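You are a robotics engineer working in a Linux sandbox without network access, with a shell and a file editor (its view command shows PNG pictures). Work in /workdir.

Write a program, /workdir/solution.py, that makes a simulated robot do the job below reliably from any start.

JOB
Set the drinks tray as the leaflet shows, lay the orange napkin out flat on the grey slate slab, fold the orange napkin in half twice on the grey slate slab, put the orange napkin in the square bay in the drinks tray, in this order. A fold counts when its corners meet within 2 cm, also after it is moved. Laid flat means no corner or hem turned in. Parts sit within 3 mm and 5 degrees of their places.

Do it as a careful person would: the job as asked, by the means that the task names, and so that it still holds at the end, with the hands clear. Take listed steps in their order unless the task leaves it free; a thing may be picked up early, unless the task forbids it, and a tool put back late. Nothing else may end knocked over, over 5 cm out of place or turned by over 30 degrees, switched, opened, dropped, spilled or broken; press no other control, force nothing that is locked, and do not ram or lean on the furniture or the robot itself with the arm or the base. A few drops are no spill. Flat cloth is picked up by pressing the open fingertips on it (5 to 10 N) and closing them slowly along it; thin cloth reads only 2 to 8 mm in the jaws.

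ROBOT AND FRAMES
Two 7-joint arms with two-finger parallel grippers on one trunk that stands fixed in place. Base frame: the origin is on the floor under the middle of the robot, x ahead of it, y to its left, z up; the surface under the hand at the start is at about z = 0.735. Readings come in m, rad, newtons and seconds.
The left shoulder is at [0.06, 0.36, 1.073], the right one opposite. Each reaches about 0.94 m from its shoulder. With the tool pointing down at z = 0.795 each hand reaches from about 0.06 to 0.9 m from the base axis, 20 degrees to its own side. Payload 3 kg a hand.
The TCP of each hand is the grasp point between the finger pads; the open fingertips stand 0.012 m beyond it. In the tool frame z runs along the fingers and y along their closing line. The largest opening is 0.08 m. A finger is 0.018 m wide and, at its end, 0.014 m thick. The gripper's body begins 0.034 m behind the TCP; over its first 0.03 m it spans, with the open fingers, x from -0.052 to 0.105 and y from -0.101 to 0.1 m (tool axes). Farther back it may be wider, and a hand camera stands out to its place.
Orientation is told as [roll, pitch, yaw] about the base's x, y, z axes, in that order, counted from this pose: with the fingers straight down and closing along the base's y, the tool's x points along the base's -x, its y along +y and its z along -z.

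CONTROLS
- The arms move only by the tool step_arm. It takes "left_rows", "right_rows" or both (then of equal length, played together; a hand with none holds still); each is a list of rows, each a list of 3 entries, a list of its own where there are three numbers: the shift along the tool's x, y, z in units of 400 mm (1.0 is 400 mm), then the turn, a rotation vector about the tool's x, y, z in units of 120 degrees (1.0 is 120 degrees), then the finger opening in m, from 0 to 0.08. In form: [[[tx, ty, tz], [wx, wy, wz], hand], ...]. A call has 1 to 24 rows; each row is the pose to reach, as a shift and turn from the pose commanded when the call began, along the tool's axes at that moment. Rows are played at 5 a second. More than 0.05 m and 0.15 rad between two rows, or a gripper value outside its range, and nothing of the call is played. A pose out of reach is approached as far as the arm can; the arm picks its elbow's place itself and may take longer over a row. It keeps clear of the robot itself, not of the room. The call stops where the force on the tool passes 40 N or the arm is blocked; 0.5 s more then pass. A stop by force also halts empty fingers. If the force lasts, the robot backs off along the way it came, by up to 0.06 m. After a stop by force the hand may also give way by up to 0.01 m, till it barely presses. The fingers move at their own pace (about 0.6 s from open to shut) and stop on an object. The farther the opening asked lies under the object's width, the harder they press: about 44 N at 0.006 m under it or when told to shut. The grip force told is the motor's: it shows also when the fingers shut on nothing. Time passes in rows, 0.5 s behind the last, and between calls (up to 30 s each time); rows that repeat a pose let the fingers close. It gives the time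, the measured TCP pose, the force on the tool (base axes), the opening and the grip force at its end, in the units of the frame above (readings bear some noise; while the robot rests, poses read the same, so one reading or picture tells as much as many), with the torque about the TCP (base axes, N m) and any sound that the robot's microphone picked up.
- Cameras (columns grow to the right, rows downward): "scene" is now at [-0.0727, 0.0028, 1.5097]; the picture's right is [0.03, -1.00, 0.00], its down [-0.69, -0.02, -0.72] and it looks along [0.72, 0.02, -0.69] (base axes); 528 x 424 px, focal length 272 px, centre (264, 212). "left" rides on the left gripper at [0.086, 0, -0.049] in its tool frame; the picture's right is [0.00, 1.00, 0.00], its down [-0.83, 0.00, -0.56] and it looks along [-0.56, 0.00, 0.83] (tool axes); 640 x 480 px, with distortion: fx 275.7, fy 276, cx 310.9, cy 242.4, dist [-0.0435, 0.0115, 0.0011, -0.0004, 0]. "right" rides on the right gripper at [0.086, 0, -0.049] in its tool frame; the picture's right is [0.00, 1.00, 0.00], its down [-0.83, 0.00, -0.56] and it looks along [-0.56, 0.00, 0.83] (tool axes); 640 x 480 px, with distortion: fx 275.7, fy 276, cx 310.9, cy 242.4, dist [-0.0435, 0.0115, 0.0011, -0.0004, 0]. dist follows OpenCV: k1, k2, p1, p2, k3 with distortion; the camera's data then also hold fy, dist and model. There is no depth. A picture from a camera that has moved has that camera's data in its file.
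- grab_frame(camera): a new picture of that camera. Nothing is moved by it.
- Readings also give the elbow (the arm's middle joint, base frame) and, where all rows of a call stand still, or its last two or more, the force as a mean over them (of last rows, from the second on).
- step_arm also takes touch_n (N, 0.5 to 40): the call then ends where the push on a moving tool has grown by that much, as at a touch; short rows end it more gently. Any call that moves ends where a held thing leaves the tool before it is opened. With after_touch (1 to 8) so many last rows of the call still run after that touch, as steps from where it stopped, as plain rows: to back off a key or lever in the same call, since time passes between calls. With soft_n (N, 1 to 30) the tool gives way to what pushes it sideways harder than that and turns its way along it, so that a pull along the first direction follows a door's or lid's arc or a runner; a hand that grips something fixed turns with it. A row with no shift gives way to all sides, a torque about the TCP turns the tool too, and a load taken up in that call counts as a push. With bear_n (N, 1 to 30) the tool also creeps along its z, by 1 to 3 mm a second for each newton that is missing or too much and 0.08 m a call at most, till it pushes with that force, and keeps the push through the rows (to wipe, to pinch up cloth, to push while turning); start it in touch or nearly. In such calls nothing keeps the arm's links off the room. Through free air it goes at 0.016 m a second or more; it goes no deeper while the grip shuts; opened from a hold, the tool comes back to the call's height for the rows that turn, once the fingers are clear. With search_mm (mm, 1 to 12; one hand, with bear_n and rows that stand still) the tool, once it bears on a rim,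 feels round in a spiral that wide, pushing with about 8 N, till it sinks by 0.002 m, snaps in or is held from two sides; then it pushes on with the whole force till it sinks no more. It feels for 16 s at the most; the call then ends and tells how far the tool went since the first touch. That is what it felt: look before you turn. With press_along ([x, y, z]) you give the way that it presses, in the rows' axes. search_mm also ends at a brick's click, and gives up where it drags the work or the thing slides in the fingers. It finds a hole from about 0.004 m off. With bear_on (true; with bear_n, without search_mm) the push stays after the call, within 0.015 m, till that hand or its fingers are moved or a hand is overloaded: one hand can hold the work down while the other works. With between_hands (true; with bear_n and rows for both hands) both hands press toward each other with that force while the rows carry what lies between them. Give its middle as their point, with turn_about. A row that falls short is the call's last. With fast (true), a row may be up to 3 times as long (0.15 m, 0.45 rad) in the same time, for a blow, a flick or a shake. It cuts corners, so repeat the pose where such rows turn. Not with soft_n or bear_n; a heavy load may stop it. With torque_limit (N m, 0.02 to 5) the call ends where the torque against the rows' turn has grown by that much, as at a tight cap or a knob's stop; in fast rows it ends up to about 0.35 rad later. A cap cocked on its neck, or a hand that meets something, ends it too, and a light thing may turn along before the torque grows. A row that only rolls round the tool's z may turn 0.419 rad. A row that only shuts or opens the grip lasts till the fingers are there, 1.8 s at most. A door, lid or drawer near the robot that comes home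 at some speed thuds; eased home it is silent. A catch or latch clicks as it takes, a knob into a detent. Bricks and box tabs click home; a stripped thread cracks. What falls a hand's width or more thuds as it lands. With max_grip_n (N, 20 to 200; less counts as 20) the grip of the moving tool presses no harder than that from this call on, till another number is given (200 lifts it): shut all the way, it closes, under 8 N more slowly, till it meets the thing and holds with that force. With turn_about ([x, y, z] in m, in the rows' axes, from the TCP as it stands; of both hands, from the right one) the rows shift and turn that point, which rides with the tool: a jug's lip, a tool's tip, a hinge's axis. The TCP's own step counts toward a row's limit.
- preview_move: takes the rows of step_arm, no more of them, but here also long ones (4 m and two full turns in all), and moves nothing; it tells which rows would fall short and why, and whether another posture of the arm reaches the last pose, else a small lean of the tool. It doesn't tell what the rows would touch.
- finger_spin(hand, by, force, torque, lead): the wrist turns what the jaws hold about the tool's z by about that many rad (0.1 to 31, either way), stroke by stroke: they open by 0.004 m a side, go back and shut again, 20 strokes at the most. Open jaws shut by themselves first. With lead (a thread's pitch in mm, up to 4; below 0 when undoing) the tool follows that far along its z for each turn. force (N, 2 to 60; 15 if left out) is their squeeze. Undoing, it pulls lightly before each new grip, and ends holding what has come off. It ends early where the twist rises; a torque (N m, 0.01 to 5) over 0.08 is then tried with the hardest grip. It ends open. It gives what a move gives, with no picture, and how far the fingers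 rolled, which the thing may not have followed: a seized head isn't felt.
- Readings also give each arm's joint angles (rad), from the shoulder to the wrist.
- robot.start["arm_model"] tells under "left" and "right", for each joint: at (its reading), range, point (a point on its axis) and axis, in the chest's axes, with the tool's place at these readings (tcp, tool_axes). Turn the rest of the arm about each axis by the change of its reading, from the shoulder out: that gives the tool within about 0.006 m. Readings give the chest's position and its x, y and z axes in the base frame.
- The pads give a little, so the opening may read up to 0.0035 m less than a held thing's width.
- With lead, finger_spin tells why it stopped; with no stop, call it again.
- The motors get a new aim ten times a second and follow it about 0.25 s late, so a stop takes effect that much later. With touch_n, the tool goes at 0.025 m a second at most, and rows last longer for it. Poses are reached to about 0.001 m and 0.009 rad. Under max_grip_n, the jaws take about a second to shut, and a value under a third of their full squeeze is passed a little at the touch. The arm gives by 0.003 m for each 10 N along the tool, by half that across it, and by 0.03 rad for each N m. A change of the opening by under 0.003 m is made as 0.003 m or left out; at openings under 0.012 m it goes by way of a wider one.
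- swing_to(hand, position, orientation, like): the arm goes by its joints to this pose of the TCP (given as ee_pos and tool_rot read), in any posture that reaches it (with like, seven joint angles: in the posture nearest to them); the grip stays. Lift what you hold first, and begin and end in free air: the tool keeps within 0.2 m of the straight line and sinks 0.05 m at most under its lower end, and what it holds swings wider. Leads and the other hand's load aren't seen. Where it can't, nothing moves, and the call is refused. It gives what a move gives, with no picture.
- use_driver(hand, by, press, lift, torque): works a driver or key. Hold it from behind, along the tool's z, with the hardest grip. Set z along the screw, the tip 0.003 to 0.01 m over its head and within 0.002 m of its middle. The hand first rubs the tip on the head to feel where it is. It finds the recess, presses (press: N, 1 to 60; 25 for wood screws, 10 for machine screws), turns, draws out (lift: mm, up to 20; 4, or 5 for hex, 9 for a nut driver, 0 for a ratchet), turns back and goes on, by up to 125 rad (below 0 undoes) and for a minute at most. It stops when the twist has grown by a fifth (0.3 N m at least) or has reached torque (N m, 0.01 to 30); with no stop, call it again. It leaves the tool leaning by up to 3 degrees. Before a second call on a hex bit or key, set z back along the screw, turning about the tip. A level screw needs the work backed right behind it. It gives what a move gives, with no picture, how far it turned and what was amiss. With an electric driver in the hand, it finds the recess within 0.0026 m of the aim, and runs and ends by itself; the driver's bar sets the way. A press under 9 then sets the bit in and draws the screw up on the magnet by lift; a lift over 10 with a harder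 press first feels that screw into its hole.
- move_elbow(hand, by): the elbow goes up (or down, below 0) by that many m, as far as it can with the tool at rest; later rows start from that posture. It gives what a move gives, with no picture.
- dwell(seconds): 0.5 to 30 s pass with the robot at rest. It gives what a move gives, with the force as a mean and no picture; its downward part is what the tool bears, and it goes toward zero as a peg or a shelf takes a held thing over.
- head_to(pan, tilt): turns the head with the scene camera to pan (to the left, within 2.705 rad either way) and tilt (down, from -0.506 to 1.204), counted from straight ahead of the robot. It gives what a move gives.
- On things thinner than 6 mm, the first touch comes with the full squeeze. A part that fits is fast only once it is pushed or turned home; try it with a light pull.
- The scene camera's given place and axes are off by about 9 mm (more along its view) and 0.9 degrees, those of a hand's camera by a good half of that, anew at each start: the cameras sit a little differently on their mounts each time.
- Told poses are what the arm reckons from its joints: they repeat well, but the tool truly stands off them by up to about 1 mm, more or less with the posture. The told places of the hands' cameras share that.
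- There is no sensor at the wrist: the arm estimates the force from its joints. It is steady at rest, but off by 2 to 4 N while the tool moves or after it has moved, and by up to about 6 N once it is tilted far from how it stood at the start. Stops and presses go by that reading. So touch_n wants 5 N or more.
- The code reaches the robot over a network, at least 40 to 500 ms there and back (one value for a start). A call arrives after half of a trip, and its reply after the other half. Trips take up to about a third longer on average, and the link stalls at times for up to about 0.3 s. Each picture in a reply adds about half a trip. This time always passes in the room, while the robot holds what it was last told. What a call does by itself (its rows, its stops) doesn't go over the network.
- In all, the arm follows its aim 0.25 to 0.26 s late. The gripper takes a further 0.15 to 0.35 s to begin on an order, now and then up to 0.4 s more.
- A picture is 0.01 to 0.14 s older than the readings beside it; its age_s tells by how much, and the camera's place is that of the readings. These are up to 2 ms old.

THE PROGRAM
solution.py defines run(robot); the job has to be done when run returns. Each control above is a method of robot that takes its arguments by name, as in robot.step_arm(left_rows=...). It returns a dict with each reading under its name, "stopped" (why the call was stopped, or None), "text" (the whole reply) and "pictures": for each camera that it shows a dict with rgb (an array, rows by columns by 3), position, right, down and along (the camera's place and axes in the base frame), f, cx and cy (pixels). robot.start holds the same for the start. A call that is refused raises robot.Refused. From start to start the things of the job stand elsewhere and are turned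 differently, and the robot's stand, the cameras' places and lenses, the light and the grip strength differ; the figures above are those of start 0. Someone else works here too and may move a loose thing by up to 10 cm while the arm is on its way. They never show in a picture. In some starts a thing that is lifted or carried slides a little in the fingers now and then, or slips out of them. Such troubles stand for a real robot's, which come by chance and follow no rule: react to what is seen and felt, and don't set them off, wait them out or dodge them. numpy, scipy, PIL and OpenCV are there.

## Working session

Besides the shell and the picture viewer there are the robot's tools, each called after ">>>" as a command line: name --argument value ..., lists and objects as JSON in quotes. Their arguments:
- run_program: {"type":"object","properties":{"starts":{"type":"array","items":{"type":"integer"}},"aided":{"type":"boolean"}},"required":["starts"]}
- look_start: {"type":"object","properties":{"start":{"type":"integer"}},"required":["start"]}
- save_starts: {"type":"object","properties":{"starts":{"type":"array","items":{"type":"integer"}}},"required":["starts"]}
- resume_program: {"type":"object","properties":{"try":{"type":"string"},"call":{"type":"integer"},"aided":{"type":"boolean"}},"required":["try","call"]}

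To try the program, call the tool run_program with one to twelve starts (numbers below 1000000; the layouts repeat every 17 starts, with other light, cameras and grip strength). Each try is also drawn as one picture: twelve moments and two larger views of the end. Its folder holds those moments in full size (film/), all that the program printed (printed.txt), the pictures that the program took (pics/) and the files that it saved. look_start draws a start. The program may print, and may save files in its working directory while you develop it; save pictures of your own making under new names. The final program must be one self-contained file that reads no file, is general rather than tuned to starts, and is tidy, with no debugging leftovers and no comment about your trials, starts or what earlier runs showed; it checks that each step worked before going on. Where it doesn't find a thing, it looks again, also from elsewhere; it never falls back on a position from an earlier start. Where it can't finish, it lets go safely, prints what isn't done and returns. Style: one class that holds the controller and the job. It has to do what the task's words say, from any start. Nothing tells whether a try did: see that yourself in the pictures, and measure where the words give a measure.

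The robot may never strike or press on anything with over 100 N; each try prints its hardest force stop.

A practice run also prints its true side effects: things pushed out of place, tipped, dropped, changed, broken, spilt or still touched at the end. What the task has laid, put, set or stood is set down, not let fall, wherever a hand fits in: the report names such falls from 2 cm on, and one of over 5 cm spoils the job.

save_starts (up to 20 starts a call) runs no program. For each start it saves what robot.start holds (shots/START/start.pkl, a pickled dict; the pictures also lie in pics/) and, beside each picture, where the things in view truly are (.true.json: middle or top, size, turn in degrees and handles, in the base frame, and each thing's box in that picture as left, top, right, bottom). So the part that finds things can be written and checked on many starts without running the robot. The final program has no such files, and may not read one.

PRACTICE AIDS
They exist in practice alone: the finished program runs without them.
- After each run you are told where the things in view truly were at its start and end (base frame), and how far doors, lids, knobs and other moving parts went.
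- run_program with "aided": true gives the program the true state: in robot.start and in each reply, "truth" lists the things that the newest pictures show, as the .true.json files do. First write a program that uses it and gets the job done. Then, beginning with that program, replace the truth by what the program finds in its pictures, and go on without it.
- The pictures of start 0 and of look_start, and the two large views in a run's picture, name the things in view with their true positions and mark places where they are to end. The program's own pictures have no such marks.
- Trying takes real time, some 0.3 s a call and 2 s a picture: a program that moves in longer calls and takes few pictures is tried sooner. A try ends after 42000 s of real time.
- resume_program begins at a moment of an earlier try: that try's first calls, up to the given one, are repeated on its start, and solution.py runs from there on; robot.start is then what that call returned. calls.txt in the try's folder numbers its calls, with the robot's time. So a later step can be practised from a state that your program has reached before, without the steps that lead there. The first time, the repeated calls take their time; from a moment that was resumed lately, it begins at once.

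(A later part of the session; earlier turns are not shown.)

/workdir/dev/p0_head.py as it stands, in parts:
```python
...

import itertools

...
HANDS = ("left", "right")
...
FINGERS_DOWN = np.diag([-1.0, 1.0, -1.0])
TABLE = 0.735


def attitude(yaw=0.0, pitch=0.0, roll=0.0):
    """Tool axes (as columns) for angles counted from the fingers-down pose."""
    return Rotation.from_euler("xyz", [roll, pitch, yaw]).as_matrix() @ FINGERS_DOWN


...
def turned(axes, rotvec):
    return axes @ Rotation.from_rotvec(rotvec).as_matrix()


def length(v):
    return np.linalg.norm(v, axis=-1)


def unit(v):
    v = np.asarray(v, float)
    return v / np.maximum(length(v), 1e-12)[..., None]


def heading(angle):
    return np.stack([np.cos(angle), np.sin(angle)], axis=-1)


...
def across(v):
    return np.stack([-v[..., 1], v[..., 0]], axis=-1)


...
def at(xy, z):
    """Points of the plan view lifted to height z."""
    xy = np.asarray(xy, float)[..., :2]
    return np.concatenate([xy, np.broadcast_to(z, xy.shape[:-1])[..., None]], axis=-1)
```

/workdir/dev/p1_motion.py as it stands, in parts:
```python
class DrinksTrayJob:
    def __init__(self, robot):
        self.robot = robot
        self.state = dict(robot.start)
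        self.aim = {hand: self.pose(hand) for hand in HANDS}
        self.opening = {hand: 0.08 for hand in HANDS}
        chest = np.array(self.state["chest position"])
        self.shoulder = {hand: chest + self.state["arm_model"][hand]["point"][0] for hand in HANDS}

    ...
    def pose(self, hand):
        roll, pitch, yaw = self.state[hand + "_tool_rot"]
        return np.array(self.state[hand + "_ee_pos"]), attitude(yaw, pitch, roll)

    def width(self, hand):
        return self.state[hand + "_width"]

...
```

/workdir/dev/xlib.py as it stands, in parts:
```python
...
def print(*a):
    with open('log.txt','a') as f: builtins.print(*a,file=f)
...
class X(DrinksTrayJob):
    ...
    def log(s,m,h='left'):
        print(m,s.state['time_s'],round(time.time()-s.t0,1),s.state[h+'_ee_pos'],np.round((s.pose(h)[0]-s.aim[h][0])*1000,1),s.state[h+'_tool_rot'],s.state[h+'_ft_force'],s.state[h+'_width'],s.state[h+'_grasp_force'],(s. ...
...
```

View /workdir/v/a.png

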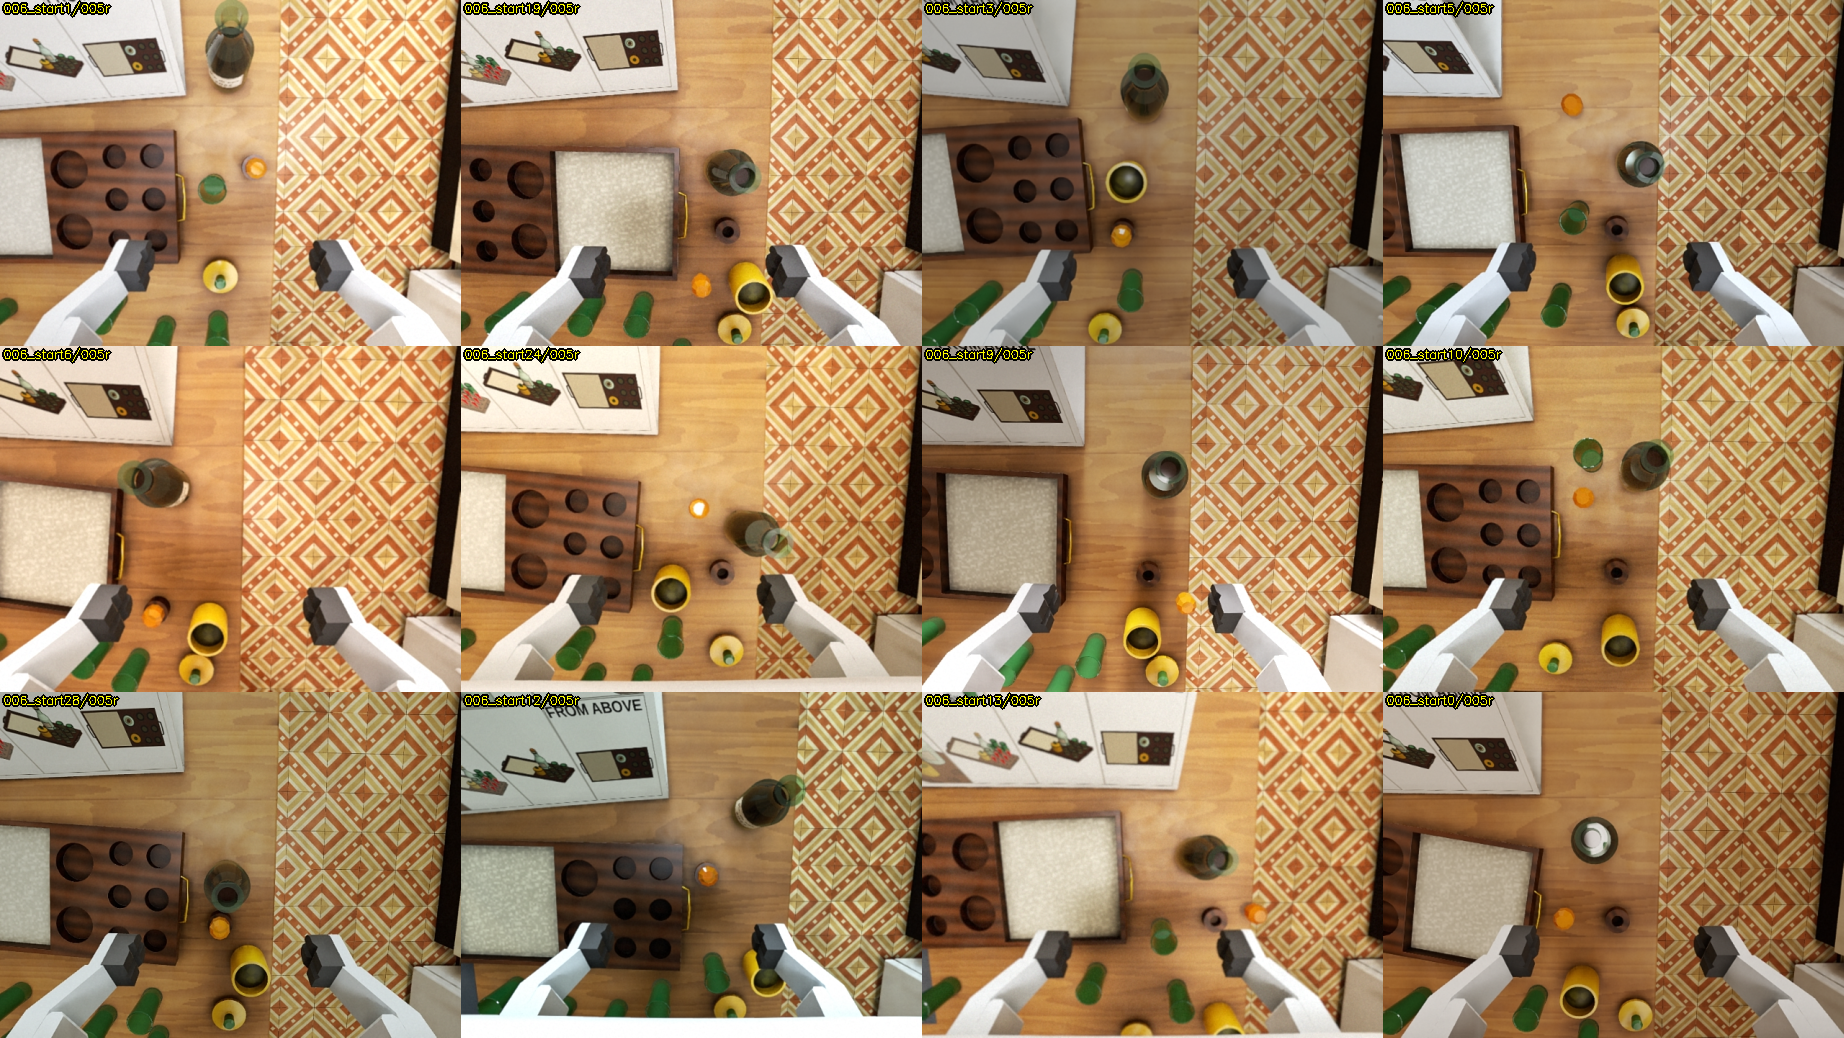

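```bash
cd /workdir; cat > dev/p2_camera.py <<'E'
    # ----------------------------------------------------------------- cameras

    def look(self, camera):
        return self.view_of(camera, self.robot.grab_frame(camera=camera)["pictures"][camera])

    def view_of(self, camera, picture):
        rgb = cv2.GaussianBlur(np.asarray(picture["rgb"], np.float32), (0, 0), 0.6)
        view = SimpleNamespace(
            camera=camera, rgb=rgb, tone=np.log(rgb + 14.0), origin=np.array(picture["position"], float),
            axes=Rotation.from_matrix(np.column_stack([picture[k] for k in ("right", "down", "along")])).as_matrix(),
            focal=np.array([picture["f"], picture.get("fy", picture["f"])]),
            centre=np.array([picture["cx"], picture["cy"]]), dist=np.array(picture.get("dist", np.zeros(5)), float),
            free=np.ones(rgb.shape[:2], np.uint8))
        if camera in HANDS:
            view.tool, view.gap = self.pose(camera), self.width(camera)
            self.mask_fingers(view)
        return view

    def mask_fingers(self, view):
        """Mark the pixels that the camera's own hand covers."""
        position, axes = view.tool
        view.free[:] = 1
        for side in (-1, 1):
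            for low, high in zip(FINGER[:-1], FINGER[1:]):
                corners = np.array([(x * half, side * (view.gap / 2 + y), z) for z, half, inner, outer in (low, high)
                                    for x in (-1, 1) for y in (inner, outer)])
                self.paint(view, view.free, position + corners @ axes.T, 0)
        palm = np.array([(x, y, -0.037) for x in (-0.02, 0.02) for y in np.linspace(-0.04, 0.04, 5)])
        view.free[max(0, int(self.project(view, position + palm @ axes.T)[:, 1].min())):] = 0
        margin = 4 if self.mount[view.camera].any() else 22
        view.free = cv2.erode(view.free, cv2.getStructuringElement(cv2.MORPH_ELLIPSE, (2 * margin + 1,) * 2))

    def paint(self, view, canvas, points, value):
        cv2.fillConvexPoly(canvas, cv2.convexHull(np.round(self.project(view, points)).astype(np.int32)), value)

    def frame(self, view):
        """The camera's place and axes with the error of its mount taken out."""
        mount = self.mount[view.camera]
        return view.origin + view.axes @ mount[:3], turned(view.axes, mount[3:])

    def project(self, view, points):
        origin, axes = self.frame(view)
        local = (points - origin) @ axes
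        depth = np.maximum(local[..., 2], 0.005)
        x, y = local[..., 0] / depth, local[..., 1] / depth
        k1, k2, p1, p2, k3 = view.dist[:5]
        r2 = np.minimum(x * x + y * y, 3.0)
        gain = 1 + r2 * (k1 + r2 * (k2 + r2 * k3)) + np.clip(2 * (p1 * y + p2 * x), -0.02, 0.02)
        return np.stack([x * gain + p2 * r2, y * gain + p1 * r2], axis=-1) * view.focal + view.centre

    def rays(self, view, pixels):
        matrix = np.array([[view.focal[0], 0, view.centre[0]], [0, view.focal[1], view.centre[1]], [0, 0, 1]])
        flat = cv2.undistortPoints(np.asarray(pixels, float).reshape(-1, 1, 2), matrix, view.dist)
        return unit(at(flat.reshape(np.shape(pixels)), 1.0) @ self.frame(view)[1].T)

    @staticmethod
    def sample(image, pixels):
        flat = np.asarray(pixels, np.float32).reshape(-1, 2)
        padded = np.resize(flat, (-(-max(len(flat), 1) // 512), 512, 2))
        values = cv2.remap(image, padded, None, cv2.INTER_LINEAR, borderMode=cv2.BORDER_REPLICATE)
        return values.reshape(-1, *image.shape[2:])[:len(flat)].reshape(pixels.shape[:-1] + image.shape[2:])

    def in_sight(self, view, pixels, free=None):
        size = np.array(view.rgb.shape[1::-1])
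        return np.all((pixels > 2) & (pixels < size - 3), axis=-1) & (self.sample(view.free if free is None else free, pixels) > 0)

    @staticmethod
    def grid(low, high, pitch):
        return np.stack(np.meshgrid(*(np.arange(a, b, pitch) for a, b in zip(low, high)), indexing="ij"), axis=-1)

    def plan_view(self, view, points):
        """The colours at these points of the room, and which of them the view shows."""
        pixels = self.project(view, points)
        return self.sample(view.rgb, pixels), self.in_sight(view, pixels)

E
sed -i 's/^import itertools/import itertools\nfrom types import SimpleNamespace/' dev/p0_head.py
python3 - <<'E'
s=open('/workdir/dev/p0_head.py').read()
s=s.replace("TABLE = 0.735\n","""TABLE = 0.735

# Sections of a finger: z, half width, inner and outer face counted from the pad.
FINGER = ((0.012, 0.009, 0.0, 0.014), (-0.009, 0.009, 0.0, 0.016), (-0.022, 0.011, 0.0, 0.026), (-0.04, 0.011, 0.0, 0.027))
""")
open('/workdir/dev/p0_head.py','w').write(s)
s=open('/workdir/dev/p1_motion.py').read()
s=s.replace("""for hand in HANDS}

    # ----""","""for hand in HANDS}
        self.mount = {camera: np.zeros(6) for camera in (*HANDS, "scene")}

    # ----""",1)
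open('/workdir/dev/p1_motion.py','w').write(s)
E
cat > dev/off.py <<'E'
import glob,pickle,sys,os
src=''.join(open(f).read() for f in sorted(glob.glob('/workdir/dev/p[0-9]*.py')))
open('/tmp/sol_off.py','w').write(src)
exec(compile(src,'/tmp/sol_off.py','exec'),globals())
np.set_printoptions(precision=4,suppress=True,linewidth=200)
SURVEY=[0,1,19,3,5,6,24,9,10,28,12,13]
def job():
    return DrinksTrayJob(SimpleNamespace(start=pickle.load(open('/workdir/shots/0/start.pkl','rb'))))
def load(j,f):
    d=pickle.load(open(f,'rb')); j.state.update(d['st'])
    if 'mount' in d: j.mount=d['mount']
    v=j.view_of(d.get('cam','right'),d['pic']); v.truth=d.get('truth'); v.raw=d['pic']['rgb']; v.d=d; return v
def truth(vs,name):
    o={}
    for v in vs:
        for t in v.truth:
            if t['name'].endswith(name): o[str(t)]=t
    return list(o.values())
def save(ims,cols,out='/workdir/v/a.png',sc=1):
    ims=[np.clip(i,0,255).astype(np.uint8) for i in ims]
    ims=[np.dstack([i]*3) if i.ndim==2 else i for i in ims]
    H=max(i.shape[0] for i in ims);W=max(i.shape[1] for i in ims)
    ims=[cv2.copyMakeBorder(i,0,H-i.shape[0]+1,0,W-i.shape[1]+1,0) for i in ims]
    while len(ims)%cols: ims.append(ims[0]*0)
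    im=np.vstack([np.hstack(ims[i:i+cols]) for i in range(0,len(ims),cols)])[:,:,::-1]
    if sc!=1: im=cv2.resize(im,None,fx=sc,fy=sc,interpolation=cv2.INTER_AREA if sc<1 else cv2.INTER_CUBIC)
    cv2.imwrite(out,im)
def label(im,t):
    im=np.ascontiguousarray(np.clip(im,0,255).astype(np.uint8)); cv2.putText(im,t,(2,11),0,0.38,(0,0,0),3); cv2.putText(im,t,(2,11),0,0.38,(255,255,0),1); return im
E
cat > /tmp/t.py <<'E'
exec(open('/workdir/dev/off.py').read())
ims=[]
for s in SURVEY:
    j=job(); vs=[load(j,f) for f in sorted(glob.glob(f'/workdir/runs/006_start{s}/*.pkl'))]
    if s in (0,1,12): print(s,vs[0].focal,vs[0].centre,vs[0].dist,vs[-1].focal,vs[0].tool[1].T@(vs[0].origin-vs[0].tool[0]))
    if s!=10: continue
    t=truth(vs,'walnut drinks tray')[0]; a=np.radians(t['yaw'])
    g=j.grid([-0.125,-0.21],[0.125,0.21],0.0004)
    P=at(np.array(t['centre'][:2])+g[...,1:]*heading(a)-g[...,:1]*across(heading(a)),0.757)
    im,ok=j.plan_view(vs[3],P); im[~ok]*=0.6; ims.append(im)
save(ims,1)
E
python3 /tmp/t.py
```

```text
0 [275.7 276. ] [310.9 242.4] [-0.0435  0.0115  0.0011 -0.0004  0.    ] [275.7 276. ] [ 0.0863  0.0012 -0.0489]
1 [275.7 276. ] [310.9 242.4] [-0.0435  0.0115  0.0011 -0.0004  0.    ] [275.7 276. ] [ 0.0867  0.0005 -0.0489]
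12 [275.7 276. ] [310.9 242.4] [-0.0435  0.0115  0.0011 -0.0004  0.    ] [275.7 276. ] [ 0.0862  0.0001 -0.0471]
```

View /workdir/v/a.png

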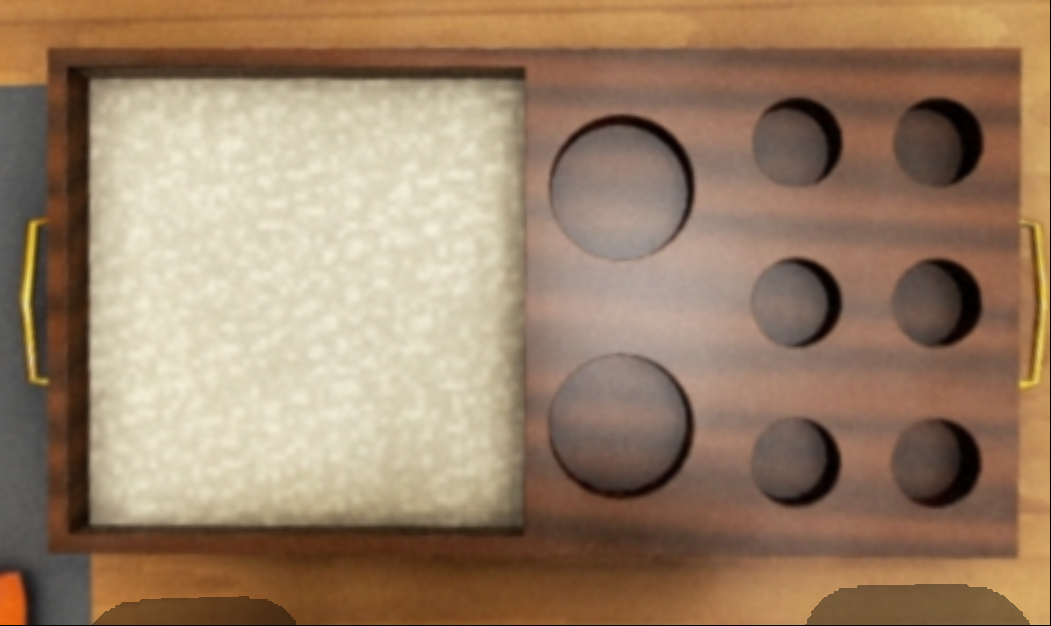

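```bash
cd /workdir; python3 - <<'E'
s=open('/workdir/dev/p0_head.py').read()
s=s.replace("\n\ndef attitude","""
# The tray in its own frame: u runs from the bay to the glasses, v to the left of that.
TRAY_HALF = np.array([0.195, 0.102])
TRAY_TOP, TRAY_FLOOR = TABLE + 0.022, TABLE + 0.008
BAY_MIDDLE, BAY_HALF = np.array([-0.095, 0.0]), np.array([0.091, 0.093])
SEATS = {"decanter": [(0.035, 0.048)], "pot": [(0.035, -0.048)],
         "glass": [(u, v) for u in (0.105, 0.161) for v in (0.064, 0.0, -0.064)]}
SEAT_RADIUS = {"decanter": 0.0292, "pot": 0.0292, "glass": 0.018}


def attitude""",1)
open('/workdir/dev/p0_head.py','w').write(s)
E
cat >> dev/p2_camera.py <<'E'
    def find_edges(self, view, pixels, normals, reach, rising, free=None):
        """Where the picture's edges cross these normals, and how clear they are (0 to 1).

        Where rising is set, only an edge that gets brighter along the normal counts."""
        offsets = np.arange(-reach - 1, reach + 1.01, 0.5)
        probes = pixels[:, None] + offsets[:, None] * normals[:, None]
        profile = self.sample(view.rgb, probes)
        slope = profile[:, 2:] - profile[:, :-2]
        strength = np.where(np.reshape(rising, (-1, 1)), np.maximum(slope.sum(-1), 0) / 3 ** 0.5, length(slope))
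        strength = ndimage.gaussian_filter1d(strength, 1.0, axis=1, mode="nearest")
        middle = strength[:, 1:-1]
        peaks = (middle >= strength[:, :-2]) & (middle > strength[:, 2:])
        best = np.argmax(peaks * middle * np.exp(-0.5 * (offsets[2:-2] / reach) ** 2), axis=1)
        rows = np.arange(len(best))
        before, peak, after = (strength[rows, best + k] for k in range(3))
        shift = offsets[2:-2][best] + np.clip(0.25 * (after - before) / np.maximum(2 * peak - before - after, 1e-6), -0.5, 0.5)
        seen = self.in_sight(view, probes[:, [0, len(offsets) // 2, -1]], free).all(axis=1) & peaks[rows, best]
        return pixels + shift[:, None] * normals, seen * np.clip((peak - 3.0) / 14.0, 0, 1)

E
cat > dev/p3_trayvision.py <<'E'
    # ---------------------------------------------------------- seeing the tray

    def on_tray(self, uv, tray=None):
        """Points of the tray's own frame in the plan of the room."""
        tray = self.tray if tray is None else tray
        uv = np.asarray(uv, float)
        return tray[:2] + uv[..., :1] * heading(tray[2]) + uv[..., 1:2] * across(heading(tray[2]))

    def in_tray(self, xy):
        offset = np.asarray(xy)[..., :2] - self.tray[:2]
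        return np.stack([offset @ heading(self.tray[2]), offset @ across(heading(self.tray[2]))], axis=-1)

    def spot_tray(self, views):
        """The rough pose of the tray from its pale bay in dark wood, and how well that matches."""
        pitch = 0.004
        places = self.grid((0.36, -0.75), (1.16, 0.6), pitch)
        total, count = np.zeros(places.shape[:2]), np.zeros(places.shape[:2])
        for view in views:
            colours, seen = self.plan_view(view, at(places, TRAY_TOP - 0.005))
            if seen.any():
                level = np.log(colours[..., 1] + 25.0)
                total += seen * (level - np.median(level[seen]))
                count += seen
        picture = (total / np.maximum(count, 1)).astype(np.float32)
        window = self.grid((-0.24, -0.24), (0.242, 0.242), pitch)
        best = (-1.0, None)
        for angle in np.radians(np.arange(-180, 180, 2.0)):
            uv = np.stack([window @ heading(angle), window @ across(heading(angle))], axis=-1)
            bay = np.all(np.abs(uv - BAY_MIDDLE) < BAY_HALF, axis=-1)
            body = np.all(np.abs(uv) < TRAY_HALF, axis=-1)
            around = np.all(np.abs(uv) < TRAY_HALF + 0.016, axis=-1).astype(np.float32)
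            pattern = np.where(bay, 1.0, np.where(body, 0.0, 0.6))
            pattern = (around * (pattern - np.average(pattern, weights=around))).astype(np.float32)
            mean, square = (cv2.matchTemplate(picture ** k, around, cv2.TM_CCORR) for k in (1, 2))
            spread = np.sqrt(np.maximum(square - mean ** 2 / around.sum(), 0) + 0.01 * around.sum())
            match = cv2.matchTemplate(picture, pattern, cv2.TM_CCORR) / spread / np.linalg.norm(pattern)
            i, j = np.unravel_index(match.argmax(), match.shape)
            if match[i, j] > best[0]:
                best = (float(match[i, j]), np.array([*(places[i, j] - window[0, 0]), angle]))
        return best[1], best[0]

    def tray_edges(self, view, bay_only):
        """Points (u, v, z) on the tray's edges that this view shows, their bright sides and their kinds."""
        eye = self.in_tray(self.frame(view)[0])
        points, bright, rising = [], [], []
        for axis, sign in itertools.product((0, 1), (-1, 1)):
            out, along = sign * np.eye(2)[axis], np.eye(2)[1 - axis]
            for middle, half, is_bay in ((BAY_MIDDLE, BAY_HALF, True), (np.zeros(2), TRAY_HALF, False)):
                inside = (eye - middle) @ out < half[axis]
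                if is_bay or (inside and not bay_only):
                    steps = np.arange(0.016 - half[1 - axis], half[1 - axis] - 0.015, 0.005)
                    points.append(at(middle + out * half[axis] + steps[:, None] * along, TRAY_FLOOR if is_bay and inside else TRAY_TOP))
                    bright.append(np.tile(-out if is_bay else out, (len(steps), 1)))
                    rising.append(np.full(len(steps), is_bay))
        for kind, seats in ({} if bay_only else SEATS).items():
            ring = heading(np.arange(0, 2 * np.pi, 0.004 / SEAT_RADIUS[kind]))
            for seat in seats:
                points.append(at(seat + SEAT_RADIUS[kind] * ring, TRAY_TOP))
                bright.append(ring)
                rising.append(np.full(len(ring), True))
        return np.concatenate(points), np.concatenate(bright), np.concatenate(rising)

    def match_tray(self, view, reach, free=None):
        points, bright, rising = self.tray_edges(view, reach > 8)
        pixels, beside, ahead = (self.project(view, at(self.on_tray(points[:, :2] + 0.001 * shift), points[:, 2]))
                                 for shift in (0 * bright, across(bright), bright))
        normals = across(unit(beside - pixels))
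        normals *= np.sign(np.sum(normals * (ahead - pixels), axis=1))[:, None]
        found, weights = self.find_edges(view, pixels, normals, reach, rising, free)
        shown = self.in_sight(view, pixels, free)
        return SimpleNamespace(view=view, points=points[shown], found=found[shown], normals=normals[shown], weights=weights[shown])

    def tray_misfit(self, match, tray):
        pixels = self.project(match.view, at(self.on_tray(match.points, tray), match.points[:, 2]))
        return np.sum((pixels - match.found) * match.normals, axis=1)

    def fit_tray(self, views, reaches=(5, 3, 2), calibrate=None):
        """Fit the tray's pose to its edges, and with it the mount of the camera to calibrate.

        Gives for each view the share of its edge points that agree."""
        masks = [self.unhidden(view) for view in views]
        for reach in reaches:
            matches = [self.match_tray(view, reach, free) for view, free in zip(views, masks)]

            def misfit(values):
                terms = [(values[:3] - self.tray) / [0.01, 0.01, 0.05]]
                if calibrate:
                    self.mount[calibrate] = values[3:].copy()
                    terms.append(values[3:] / np.repeat([0.003, 0.006], 3))
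                return np.concatenate(terms + [m.weights * self.tray_misfit(m, values[:3]) for m in matches])

            start = np.concatenate([self.tray, self.mount[calibrate] if calibrate else []])
            values = least_squares(misfit, start, loss="soft_l1" if reach > 8 else "cauchy", f_scale=reach / 5, x_scale=0.001, max_nfev=25).x
            misfit(values)
            self.tray = values[:3]
        return [np.sum((np.abs(self.tray_misfit(m, self.tray)) < 1.2) & (m.weights > 0.05)) / max(len(m.points), 40) for m in matches]

    def unhidden(self, view):
        return view.free

E
cat > /tmp/t.py <<'E'
exec(open('/workdir/dev/off.py').read())
import time
cal={}
for s in SURVEY:
    j=job(); vs=[load(j,f) for f in sorted(glob.glob(f'/workdir/runs/006_start{s}/*.pkl'))]
    t=truth(vs,'walnut drinks tray')[0]; T=np.array([*t['centre'][:2],np.radians(t['yaw'])])
    o=f'{s} '
    trays={}
    for h,V in (('right',vs[:5]),('left',vs[5:8])):
        t0=time.time()
        j.tray,sc=j.spot_tray(V); e0=j.tray-T
        q=j.fit_tray(V,(18,10,5),h)
        for v in V: j.mask_fingers(v)
        q=j.fit_tray(V,(3,2),h)
        e=j.tray-T; trays[h]=j.tray
        r=np.concatenate([j.tray_misfit(m,j.tray)[m.weights>0.3] for m in [j.match_tray(v,2) for v in V]])
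        print(s,h[0],f'{sc:.2f}',np.round(e0*[1e3,1e3,57.3]),np.round(e*[1e3,1e3,57.3],1),np.round(j.mount[h]*1e3,1),np.round(q,2),f'{np.median(abs(r)):.2f} {time.time()-t0:.1f}s')
    cal[s]=(j.mount,trays)
pickle.dump(cal,open('/workdir/dev/cal.pkl','wb'))
E
python3 /tmp/t.py
```

```text
0 r 0.84 [-6.  0.  0.] [-0.8  1.1  0.2] [-4.8  5.1 -0.5  9.8 -1.  -3.7] [0.91 0.87 0.95 0.76 0.75] 0.52 1.3s
0 l 0.79 [-2. -4.  2.] [-1.3  0.6 -1. ] [ 3.2 -3.  16.5  2.1 -6.1 28.7] [0.71 0.84 0.79] 0.49 1.2s
1 r 0.78 [-8. -7. -1.] [-1.9 -1.8 -0.1] [-2.9  2.6 -1.8  5.5  1.3 -1.4] [0.9  0.86 0.86 0.74 0.84] 0.41 1.1s
1 l 0.70 [ -4. 193. 181.] [ -2.  188.3 178.6] [ 1.5  7.4 10.3  9.  -8.6 23. ] [0.32 0.38 0.29] 0.22 0.8s
19 r 0.86 [-4.  3.  1.] [ 1.4  0.5 -0.4] [-0.8 -2.7  0.2 -0.1 -3.1  4.6] [0.84 0.84 0.9  0.83 0.79] 0.42 0.9s
19 l 0.77 [ 0.  7. -1.] [-1.3  1.4 -0.8] [ 0.5  3.7  2.2  1.4 -6.3  7.8] [0.72 0.91 0.76] 0.46 0.9s
3 r 0.80 [-4. -7.  1.] [-0.6 -1.5  0.6] [-3.6 -4.4 -2.9 -2.6 10.2  4.6] [0.88 0.84 0.89 0.78 0.88] 0.39 1.0s
3 l 0.73 [-4.  1. -1.] [-0.4 -0.   0.9] [-0.6 -1.6 -3.6  7.5 -3.8 -9.9] [0.93 0.93 0.83] 0.33 0.8s
5 r 0.84 [-5. -1.  0.] [-0.6 -0.2  0.3] [  1.2  -2.1  -4.   -2.8 -11.5   5.4] [0.93 0.83 0.95 0.87 0.7 ] 0.46 1.4s
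5 l 0.83 [-5.  3.  2.] [-0.   0.1  0.1] [  0.9   2.1  -1.3  16.9 -13.    5.4] [0.89 0.88 0.87] 0.40 1.2s
6 r 0.78 [ 8. -4. -2.] [ 0.9 -0.9 -0.6] [  5.2   4.6  10.4  -2.4 -13.6  -7.7] [0.7  0.79 0.9  0.74 0.68] 0.59 1.6s
6 l 0.82 [-4.  0.  2.] [ 1.2 -1.1 -1.6] [ 4.6  4.8  8.3 14.3 -1.8 24.7] [0.78 0.84 0.75] 0.62 1.2s
24 r 0.74 [-8. -8. -1.] [-0.5 -2.8 -0.3] [ 1.9  6.4 -4.6  7.9  6.4  3.9] [0.92 0.89 0.9  0.8  0.85] 0.36 1.1s
24 l 0.66 [-4.  4. -1.] [ 0.4 -0.4  0.2] [ 1.1 -0.4 -1.6  2.2 -3.7 -9.9] [0.95 0.93 0.83] 0.33 0.9s
9 r 0.83 [-3. -5. -1.] [ 1.2  0.1 -0.6] [ 7.7  0.  -4.2  0.7  0.8  4. ] [0.89 0.83 0.93 0.77 0.64] 0.51 1.2s
9 l 0.79 [-7.  7.  3.] [-2.  -1.3 -2.2] [ 0.1  5.9  4.8  2.2 -0.9 37.1] [0.73 0.86 0.72] 0.51 1.0s
10 r 0.77 [-13.  -8.  -1.] [-1.1 -2.  -0.3] [ 0.5  4.7 -0.5 -2.9 -7.5  3. ] [0.91 0.89 0.92 0.72 0.87] 0.40 0.9s
10 l 0.73 [-1.  4. -1.] [ 0.5 -1.3  0.4] [-6.9 -0.3  0.8  2.2  7.7 -4.7] [0.89 0.88 0.8 ] 0.36 0.8s
28 r 0.81 [-3. -3.  0.] [-0.2 -0.9  0.2] [ 2.   1.7  0.3 10.7 -7.1 -4.9] [0.93 0.92 0.91 0.79 0.85] 0.34 1.3s
28 l 0.73 [-7.  9. -2.] [0.4 1.9 1.5] [ -5.1   0.5   8.9  -9.2  11.8 -14.3] [0.86 0.9  0.82] 0.41 0.8s
12 r 0.74 [-9. -6. -1.] [-1.2 -1.4 -0.1] [  2.4   1.6 -14.2  -5.5  -3.1  -4.8] [0.87 0.83 0.87 0.79 0.91] 0.41 0.9s
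12 l 0.80 [-1. -2. -1.] [ 1.  -1.1  0.7] [  0.1  -5.2   6.7  -1.3  -0.  -17.2] [0.92 0.96 0.85] 0.39 1.2s
13 r 0.82 [-7. -3.  0.] [-0.6  0.2 -0.2] [ 0.6 -0.7 -7.  -1.4  4.2 -0.1] [0.76 0.81 0.85 0.81 0.75] 0.58 1.1s
13 l 0.74 [-3.  5.  2.] [-1.5 -0.5 -0.7] [ 2.8  3.5  2.6  5.6 -0.5 14. ] [0.74 0.89 0.78] 0.39 1.1s
```

```bash
cd /workdir; cat > /tmp/g.py <<'E'
exec(open('/workdir/dev/off.py').read())
from scipy.sparse import lil_matrix
cal=pickle.load(open('/workdir/dev/cal.pkl','rb'))
J=[]
for s in SURVEY:
    j=job(); j.mount={k:v.copy() for k,v in cal[s][0].items()}; j.tray=cal[s][1]['right']
    if s==1: j.mount['left'][:]=1e-9
    vs=[load(j,f) for f in sorted(glob.glob(f'/workdir/runs/006_start{s}/*.pkl'))][:8]
    t=truth(vs,'walnut drinks tray')[0]; T=np.array([*t['centre'][:2],np.radians(t['yaw'])])
    M=[j.match_tray(v,3) for v in vs[:5]]
    if s==1: j.fit_tray(vs[5:],(18,10,5,3),'left')
    else: j.tray=cal[s][1]['left']
    M+=[j.match_tray(v,3) for v in vs[5:]]
    j.tray=cal[s][1]['right']
    J.append((s,j,M,T))
names=['floorz','bay-u top','bay+u top','bay v top','bay-u fl','bay+u fl','bay v fl','out-u','out+u','out v','bigu','bigv','bigr','g1u','g2u','gv','gr','deckz']
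def basis(P):
    B=np.zeros((len(P),3,len(names)))
    for i,(u,v,z) in enumerate(P):
        fl=z<TRAY_TOP-0.005; c=lambda a,b: abs(a-b)<1e-7
        if fl: B[i,2,0]=1
        if c(u,BAY_MIDDLE[0]-BAY_HALF[0]) and abs(v)<0.09: B[i,0,1+3*fl]=1
        elif c(u,BAY_MIDDLE[0]+BAY_HALF[0]) and abs(v)<0.09: B[i,0,2+3*fl]=1; B[i,2,17]=not fl
        elif c(abs(v),BAY_HALF[1]): B[i,1,3+3*fl]=np.sign(v)
        elif c(abs(u),TRAY_HALF[0]): B[i,0,7+int(u>0)]=1
        elif c(abs(v),TRAY_HALF[1]): B[i,1,9]=np.sign(v)
        else:
            B[i,2,17]=1
            S=np.array(sum(SEATS.values(),[])); k=np.argmin(length(S-[u,v])); d=unit(np.array([u,v])-S[k])
            if k<2: B[i,0,10]=1; B[i,1,11]=np.sign(S[k,1]); B[i,:2,12]=d
            else: B[i,0,13+int(k>4)]=1; B[i,1,15]=np.sign(S[k,1]); B[i,:2,16]=d
    return B
for s,j,M,T in J:
    for m in M: m.B=basis(m.points); m.P0=m.points.copy()
G=np.zeros(len(names)); X=[np.concatenate([j.tray,j.mount['right'],j.mount['left']]) for s,j,M,T in J]
def res(j,M,x,g):
    j.mount['right']=x[3:9];j.mount['left']=x[9:15]
    for m in M: m.points=m.P0+m.B@g
    return np.concatenate([m.weights*j.tray_misfit(m,x[:3]) for m in M])
for it in range(12):
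    H=np.eye(len(G))*1e4; b=-1e4*G; keep=[]
    for (s,j,M,T),x in zip(J,X):
        r=res(j,M,x,G); e=1e-6
        A=np.array([(res(j,M,x+e*d,G)-r)/e for d in np.eye(15)]).T; Bg=np.array([(res(j,M,x,G+e*d)-r)/e for d in np.eye(len(G))]).T
        w=1/(1+(r/0.4)**2); AA=np.linalg.inv(A.T@(A*w[:,None])); AB=A.T@(Bg*w[:,None]); Ar=A.T@(w*r)
        H+=Bg.T@(Bg*w[:,None])-AB.T@AA@AB; b+=-(Bg.T@(w*r)-AB.T@AA@Ar); keep.append((AA,AB,Ar,np.median(abs(r[r!=0]))))
    dg=np.linalg.solve(H,b); G+=dg
    for x,(AA,AB,Ar,_) in zip(X,keep): x+=-AA@(Ar+AB@dg)
print(dict(zip(names,np.round(G*1e3,2).tolist())))
for (s,j,M,T),x,k in zip(J,X,keep): print(s,np.round((x[:3]-T)*[1e3,1e3,57.3],1),np.round(x[3:]*1e3,1),round(k[3],2))
E
python3 /tmp/g.py
```

```text
{'floorz': 1.16, 'bay-u top': -4.22, 'bay+u top': -2.13, 'bay v top': 1.24, 'bay-u fl': -4.31, 'bay+u fl': -2.38, 'bay v fl': 0.99, 'out-u': -3.47, 'out+u': -2.99, 'out v': -0.05, 'bigu': -2.21, 'bigv': 1.44, 'bigr': -0.18, 'g1u': -2.09, 'g2u': -2.03, 'gv': 0.03, 'gr': -0.34, 'deckz': -0.01}
0 [0.1 4.1 0.1] [-4.5  4.3 -1.9  9.  -1.9 -1.9  0.5 -4.7 16.  -1.8  0.7 11.3] 0.19
1 [-1.3 -3.9 -0.1] [-4.2  0.8 -2.   0.7  4.3 -1.3 -0.   5.8  5.7  4.4 -4.1  2.7] 0.22
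19 [ 1.2  3.1 -0.3] [-0.7 -1.7 -0.6  2.8 -3.3  4.1  0.4  0.3  1.5 -7.3 -4.5 -2.5] 0.27
3 [ 0.1 -3.5  0.5] [-4.  -5.7 -3.2 -5.7 11.1  4.6  2.  -2.3 -5.   5.8 -9.7 -5.7] 0.21
5 [0.2 2.9 0.3] [  0.8  -2.8  -5.2  -4.  -11.3   7.2  -0.6   0.8  -2.   13.3  -8.9   2.7] 0.22
6 [ 1.6  2.4 -0.6] [  4.4   3.6   9.1  -3.5 -11.8  -7.6   2.    1.9   7.5   5.9   4.7   8.1] 0.22
24 [-0.1 -4.9 -0.4] [  1.    5.5  -5.    5.5   8.5   3.9   5.3  -0.6  -3.2   1.4 -13.    0. ] 0.25
9 [ 0.8  3.4 -0.3] [  7.1   0.9  -5.4   2.6   2.   -0.6  -3.4   1.1   3.4 -10.4   9.1   5.9] 0.3
10 [-0.5 -4.3 -0.4] [ 0.1  3.3 -0.5 -6.5 -6.7  3.6 -5.7  0.1  1.   3.2  4.7  8. ] 0.24
28 [-0.2 -2.9  0.2] [ 1.2  0.5  0.1  7.6 -5.1 -6.1 -0.3  0.3  6.9 -9.4  0.7  3.7] 0.23
12 [-0.8 -3.9 -0.2] [  2.4   0.1 -14.3  -9.3  -2.8  -4.9   2.5  -4.8   5.8  -0.   -5.5  -3.1] 0.21
13 [-0.3  2.7 -0.2] [ 0.8 -1.1 -7.7 -1.4  3.5  2.   1.1  1.1  2.7 -0.3  4.4  6.1] 0.27
```

```bash
cd /workdir; python3 - <<'E'
s=open('/workdir/dev/p0_head.py').read()
s=s.replace("TABLE + 0.008","TABLE + 0.009").replace("[0.091, 0.093]","[0.092, 0.094]").replace("0.035, 0.048","0.036, 0.048").replace("0.035, -0.048","0.036, -0.048").replace("(0.105, 0.161)","(0.106, 0.162)").replace("0.0292","0.029").replace('"glass": 0.018','"glass": 0.0177')
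open('/workdir/dev/p0_head.py','w').write(s)
s=open('/workdir/dev/p3_trayvision.py').read()
s=s.replace("level = np.log(colours[..., 1] + 25.0)","level = np.log(colours + 25.0) @ [-1.0, 2.0, 0.0]")
open('/workdir/dev/p3_trayvision.py','w').write(s)
s=open('/tmp/g.py').read()
s=s.replace("'deckz']","'deckz','potu','potv','potr']").replace("if k<2: B[i,0,10]=1; B[i,1,11]=np.sign(S[k,1]); B[i,:2,12]=d","if k<2: B[i,0,10+8*k]=1; B[i,1,11+8*k]=np.sign(S[k,1]); B[i,:2,12+8*k]=d").replace("B[i,0,7+int(u>0)]=1","B[i,0,7]=np.sign(u)").replace("if s==1:","if s==-1:")
open('/tmp/g.py','w').write(s)
E
python3 /tmp/t.py; python3 /tmp/g.py
```

```text
0 r 0.86 [-6.  0.  0.] [-0.6  0.9  0.1] [-4.5  4.4 -1.7  9.  -1.8 -2.3] [0.92 0.93 0.93 0.89 0.85] 0.18 1.2s
0 l 0.81 [-2. -4.  2.] [-0.6  0.9 -0.1] [ 0.8 -4.5 16.3 -1.3  0.  13.2] [0.93 0.85 0.9 ] 0.26 0.8s
1 r 0.80 [-8. -7. -1.] [-1.5 -0.9 -0.1] [-3.9  1.  -1.8  1.1  3.8 -1.7] [0.92 0.98 0.91 0.89 0.87] 0.23 1.0s
1 l 0.69 [4. 5. 3.] [-1.5 -0.4 -0.3] [-0.3  5.8  6.1  4.5 -3.6  5. ] [0.91 0.95 0.9 ] 0.20 0.9s
19 r 0.87 [-4.  3.  1.] [ 1.3 -0.2 -0.4] [-0.6 -1.9 -0.4  2.1 -3.6  5.2] [0.93 0.96 0.91 0.9  0.86] 0.19 0.9s
19 l 0.79 [ 0.  7. -1.] [ 0.4  1.1 -0.1] [-1.3  1.3  2.7 -5.2 -1.6 -2.4] [0.9  0.92 0.86] 0.27 0.8s
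3 r 0.80 [-4. -7.  1.] [-0.3 -0.6  0.6] [-3.8 -5.4 -3.  -5.2 10.6  4.4] [0.93 0.98 0.91 0.88 0.87] 0.21 0.9s
3 l 0.76 [-4.  1. -1.] [-0.2 -0.1  0.4] [ 1.7 -2.1 -4.7  6.3 -9.2 -3.9] [0.96 0.95 0.91] 0.21 0.8s
5 r 0.86 [-5. -5.  0.] [-0.1 -0.4  0.4] [  0.8  -2.6  -4.9  -3.6 -11.1   6. ] [0.96 0.91 0.97 0.89 0.92] 0.19 0.9s
5 l 0.86 [-1.  3.  0.] [0.6 0.7 1.1] [-2.7  0.  -2.1 11.3 -3.6 -9.5] [0.95 0.89 0.93] 0.25 0.9s
6 r 0.80 [ 8. -4. -2.] [ 1.  -0.9 -0.6] [  4.4   3.8   9.3  -3.3 -11.6  -8.2] [0.9  0.89 0.95 0.88 0.98] 0.23 0.9s
6 l 0.84 [-4.  0.  0.] [ 1.1 -0.6 -0.5] [1.5 2.  7.8 6.1 6.  5.6] [0.89 0.86 0.87] 0.29 0.9s
24 r 0.77 [-8. -8. -1.] [-0.  -2.  -0.3] [ 1.2  5.6 -4.8  6.   8.1  3.5] [0.94 0.94 0.93 0.89 0.87] 0.19 1.0s
24 l 0.70 [-4.  4. -1.] [ 0.2 -0.9 -0.5] [  3.9  -0.4  -2.8   2.1 -10.1  -0.2] [0.98 0.94 0.91] 0.21 1.0s
9 r 0.85 [-3. -5. -1.] [ 1.4 -0.1 -0.5] [ 7.7  0.1 -5.2  1.1  0.4  2.9] [0.94 0.87 0.93 0.89 0.93] 0.22 0.9s
9 l 0.82 [1. 7. 1.] [-0.5 -0.4 -0.9] [-2.6  2.9  4.1 -6.2  6.5 15.6] [0.91 0.87 0.84] 0.36 0.8s
10 r 0.78 [-13.  -8.  -1.] [-0.8 -1.1 -0.3] [ 0.1  3.6 -0.4 -5.9 -6.6  2.6] [0.96 0.98 0.95 0.87 0.86] 0.23 0.9s
10 l 0.77 [-1.  4. -1.] [ 0.1 -1.9 -0.4] [-4.6  0.   0.   3.   2.1  7.3] [0.98 0.92 0.9 ] 0.24 0.8s
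28 r 0.82 [-3. -3.  0.] [0.1 0.  0.2] [ 1.6  0.7  0.1  8.  -6.  -5.2] [0.95 0.96 0.93 0.9  0.86] 0.20 0.9s
28 l 0.75 [-7.  9. -2.] [-0.1  1.2  0.6] [-2.1  0.7  7.7 -8.5  4.5 -0.5] [0.93 0.95 0.9 ] 0.20 0.8s
12 r 0.75 [-9. -6. -1.] [-0.8 -0.6 -0.2] [  2.3   0.2 -14.2  -9.2  -2.7  -4.8] [0.95 0.91 0.93 0.91 0.9 ] 0.22 0.9s
12 l 0.82 [-1. -2. -1.] [-0.3 -1.2  0. ] [ 2.2 -4.8  5.5  0.1 -4.9 -6.4] [0.96 0.97 0.9 ] 0.20 0.9s
13 r 0.85 [-3. -3.  0.] [-0.3 -0.3 -0.2] [ 0.8 -0.9 -7.5 -0.9  3.6  1.8] [0.92 0.93 0.9  0.91 0.89] 0.36 1.1s
13 l 0.77 [-3.  5.  2.] [ 0.3 -0.3  0.1] [ 0.5  1.1  2.9 -0.3  5.6  2. ] [0.92 0.9  0.89] 0.21 1.2s
{'floorz': 0.14, 'bay-u top': 0.04, 'bay+u top': 0.1, 'bay v top': 0.26, 'bay-u fl': -0.06, 'bay+u fl': -0.14, 'bay v fl': -0.01, 'out-u': 0.22, 'out+u': 0.0, 'out v': -0.06, 'bigu': 0.09, 'bigv': -1.99, 'bigr': -0.13, 'g1u': 0.15, 'g2u': 0.2, 'gv': 0.03, 'gr': -0.03, 'deckz': -0.03, 'potu': 0.04, 'potv': 1.97, 'potr': -0.06}
0 [-0.5  0.9  0.1] [-4.5  4.3 -1.8  8.9 -1.9 -1.9  0.6 -4.6 16.1 -1.8  0.6 11.1] 0.16
1 [-1.3 -0.7 -0.1] [-4.1  0.7 -2.   0.6  4.2 -1.4 -0.1  5.7  5.7  4.3 -4.1  3. ] 0.19
19 [ 1.1 -0.1 -0.3] [-0.7 -1.7 -0.6  2.7 -3.3  4.2  0.5  0.2  1.5 -7.7 -4.7 -2.7] 0.23
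3 [-0.  -0.3  0.5] [-4.  -5.7 -3.2 -5.9 11.1  4.5  1.9 -2.4 -4.9  5.6 -9.6 -5.3] 0.18
5 [ 0.2 -0.3  0.3] [  0.8  -2.7  -5.1  -3.9 -11.4   7.3  -0.8   0.8  -2.   13.   -8.5   2.6] 0.19
6 [ 1.2 -0.8 -0.6] [  4.4   3.7   9.1  -3.5 -11.7  -7.7   1.9   2.    7.5   5.9   4.9   7.8] 0.18
24 [ 0.2 -1.7 -0.4] [  1.1   5.4  -5.    5.5   8.4   3.9   5.2  -0.7  -3.2   1.3 -12.8   0.5] 0.23
9 [ 0.6  0.2 -0.3] [  7.1   1.   -5.4   2.8   2.   -0.7  -3.4   1.1   3.4 -10.6   9.1   5.8] 0.27
10 [-0.4 -1.1 -0.4] [ 0.1  3.3 -0.5 -6.5 -6.6  3.5 -5.8 -0.1  1.   2.9  5.   8.2] 0.22
28 [0.1 0.3 0.2] [ 1.3  0.5  0.1  7.5 -5.2 -6.1 -0.4  0.1  6.8 -9.7  0.8  3.9] 0.19
12 [-0.7 -0.6 -0.2] [  2.4   0.  -14.3  -9.5  -2.8  -4.8   2.5  -4.9   5.9  -0.2  -5.6  -3. ] 0.18
13 [-0.2 -0.5 -0.2] [ 0.8 -1.  -7.6 -1.2  3.5  2.3  1.1  1.1  2.7 -0.5  4.3  6.5] 0.24
```

```bash
cd /workdir; sed -i 's/0.036, 0.048/0.036, 0.046/; s/0.036, -0.048/0.036, -0.046/' dev/p0_head.py; python3 /tmp/t.py >/dev/null; cp /tmp/t.py dev/t_cal.py
cat > /tmp/p.py <<'E'
exec(open('/workdir/dev/off.py').read())
cal=pickle.load(open('/workdir/dev/cal.pkl','rb'))
j=job(); j.mount=cal[0][0]
ims=[]
for f,c,H,sc in [('dec',(0.858,-0.311),0.15,0.00025),('pot2',(0.544,-0.296),0.075,0.000125),('pot2',(0.574,-0.374),0.075,0.000125),('pot',(0.745,-0.262),0.075,0.000125)]:
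    v=load(j,f'/workdir/runs/003_start0/{f}.pkl'); o=j.frame(v)[0]; c=np.array(c)
    d=across(unit(c-o[:2])); print(f,length(c-o[:2]),o[2]-TABLE)
    W=0.035 if f!='pot' else 0.02
    g=j.grid([-H+0.012,-W],[0.012,W],sc)
    im,_=j.plan_view(v,at(c-g[...,1:]*d,TABLE-g[...,0])); im=255*(im/255)**0.7
    for z in np.arange(0,H-0.012,0.01):
        r=int((H-0.012-z)/sc); im[r,::4]=255
    for x in np.arange(-0.03,0.031,0.01):
        if abs(x)<W-1e-4: im[::4,int((x+W)/sc)]=255
    ims.append(im)
save([np.hstack([i[:600] for i in ims])],1)
E
python3 /tmp/p.py
```

```text
dec 0.16647702953541463 0.12676139241513384
pot2 0.166076808443075 0.05197611984716555
pot2 0.19631959353691616 0.05197611984716555
pot 0.2785636768180786 0.1776192438080798
```

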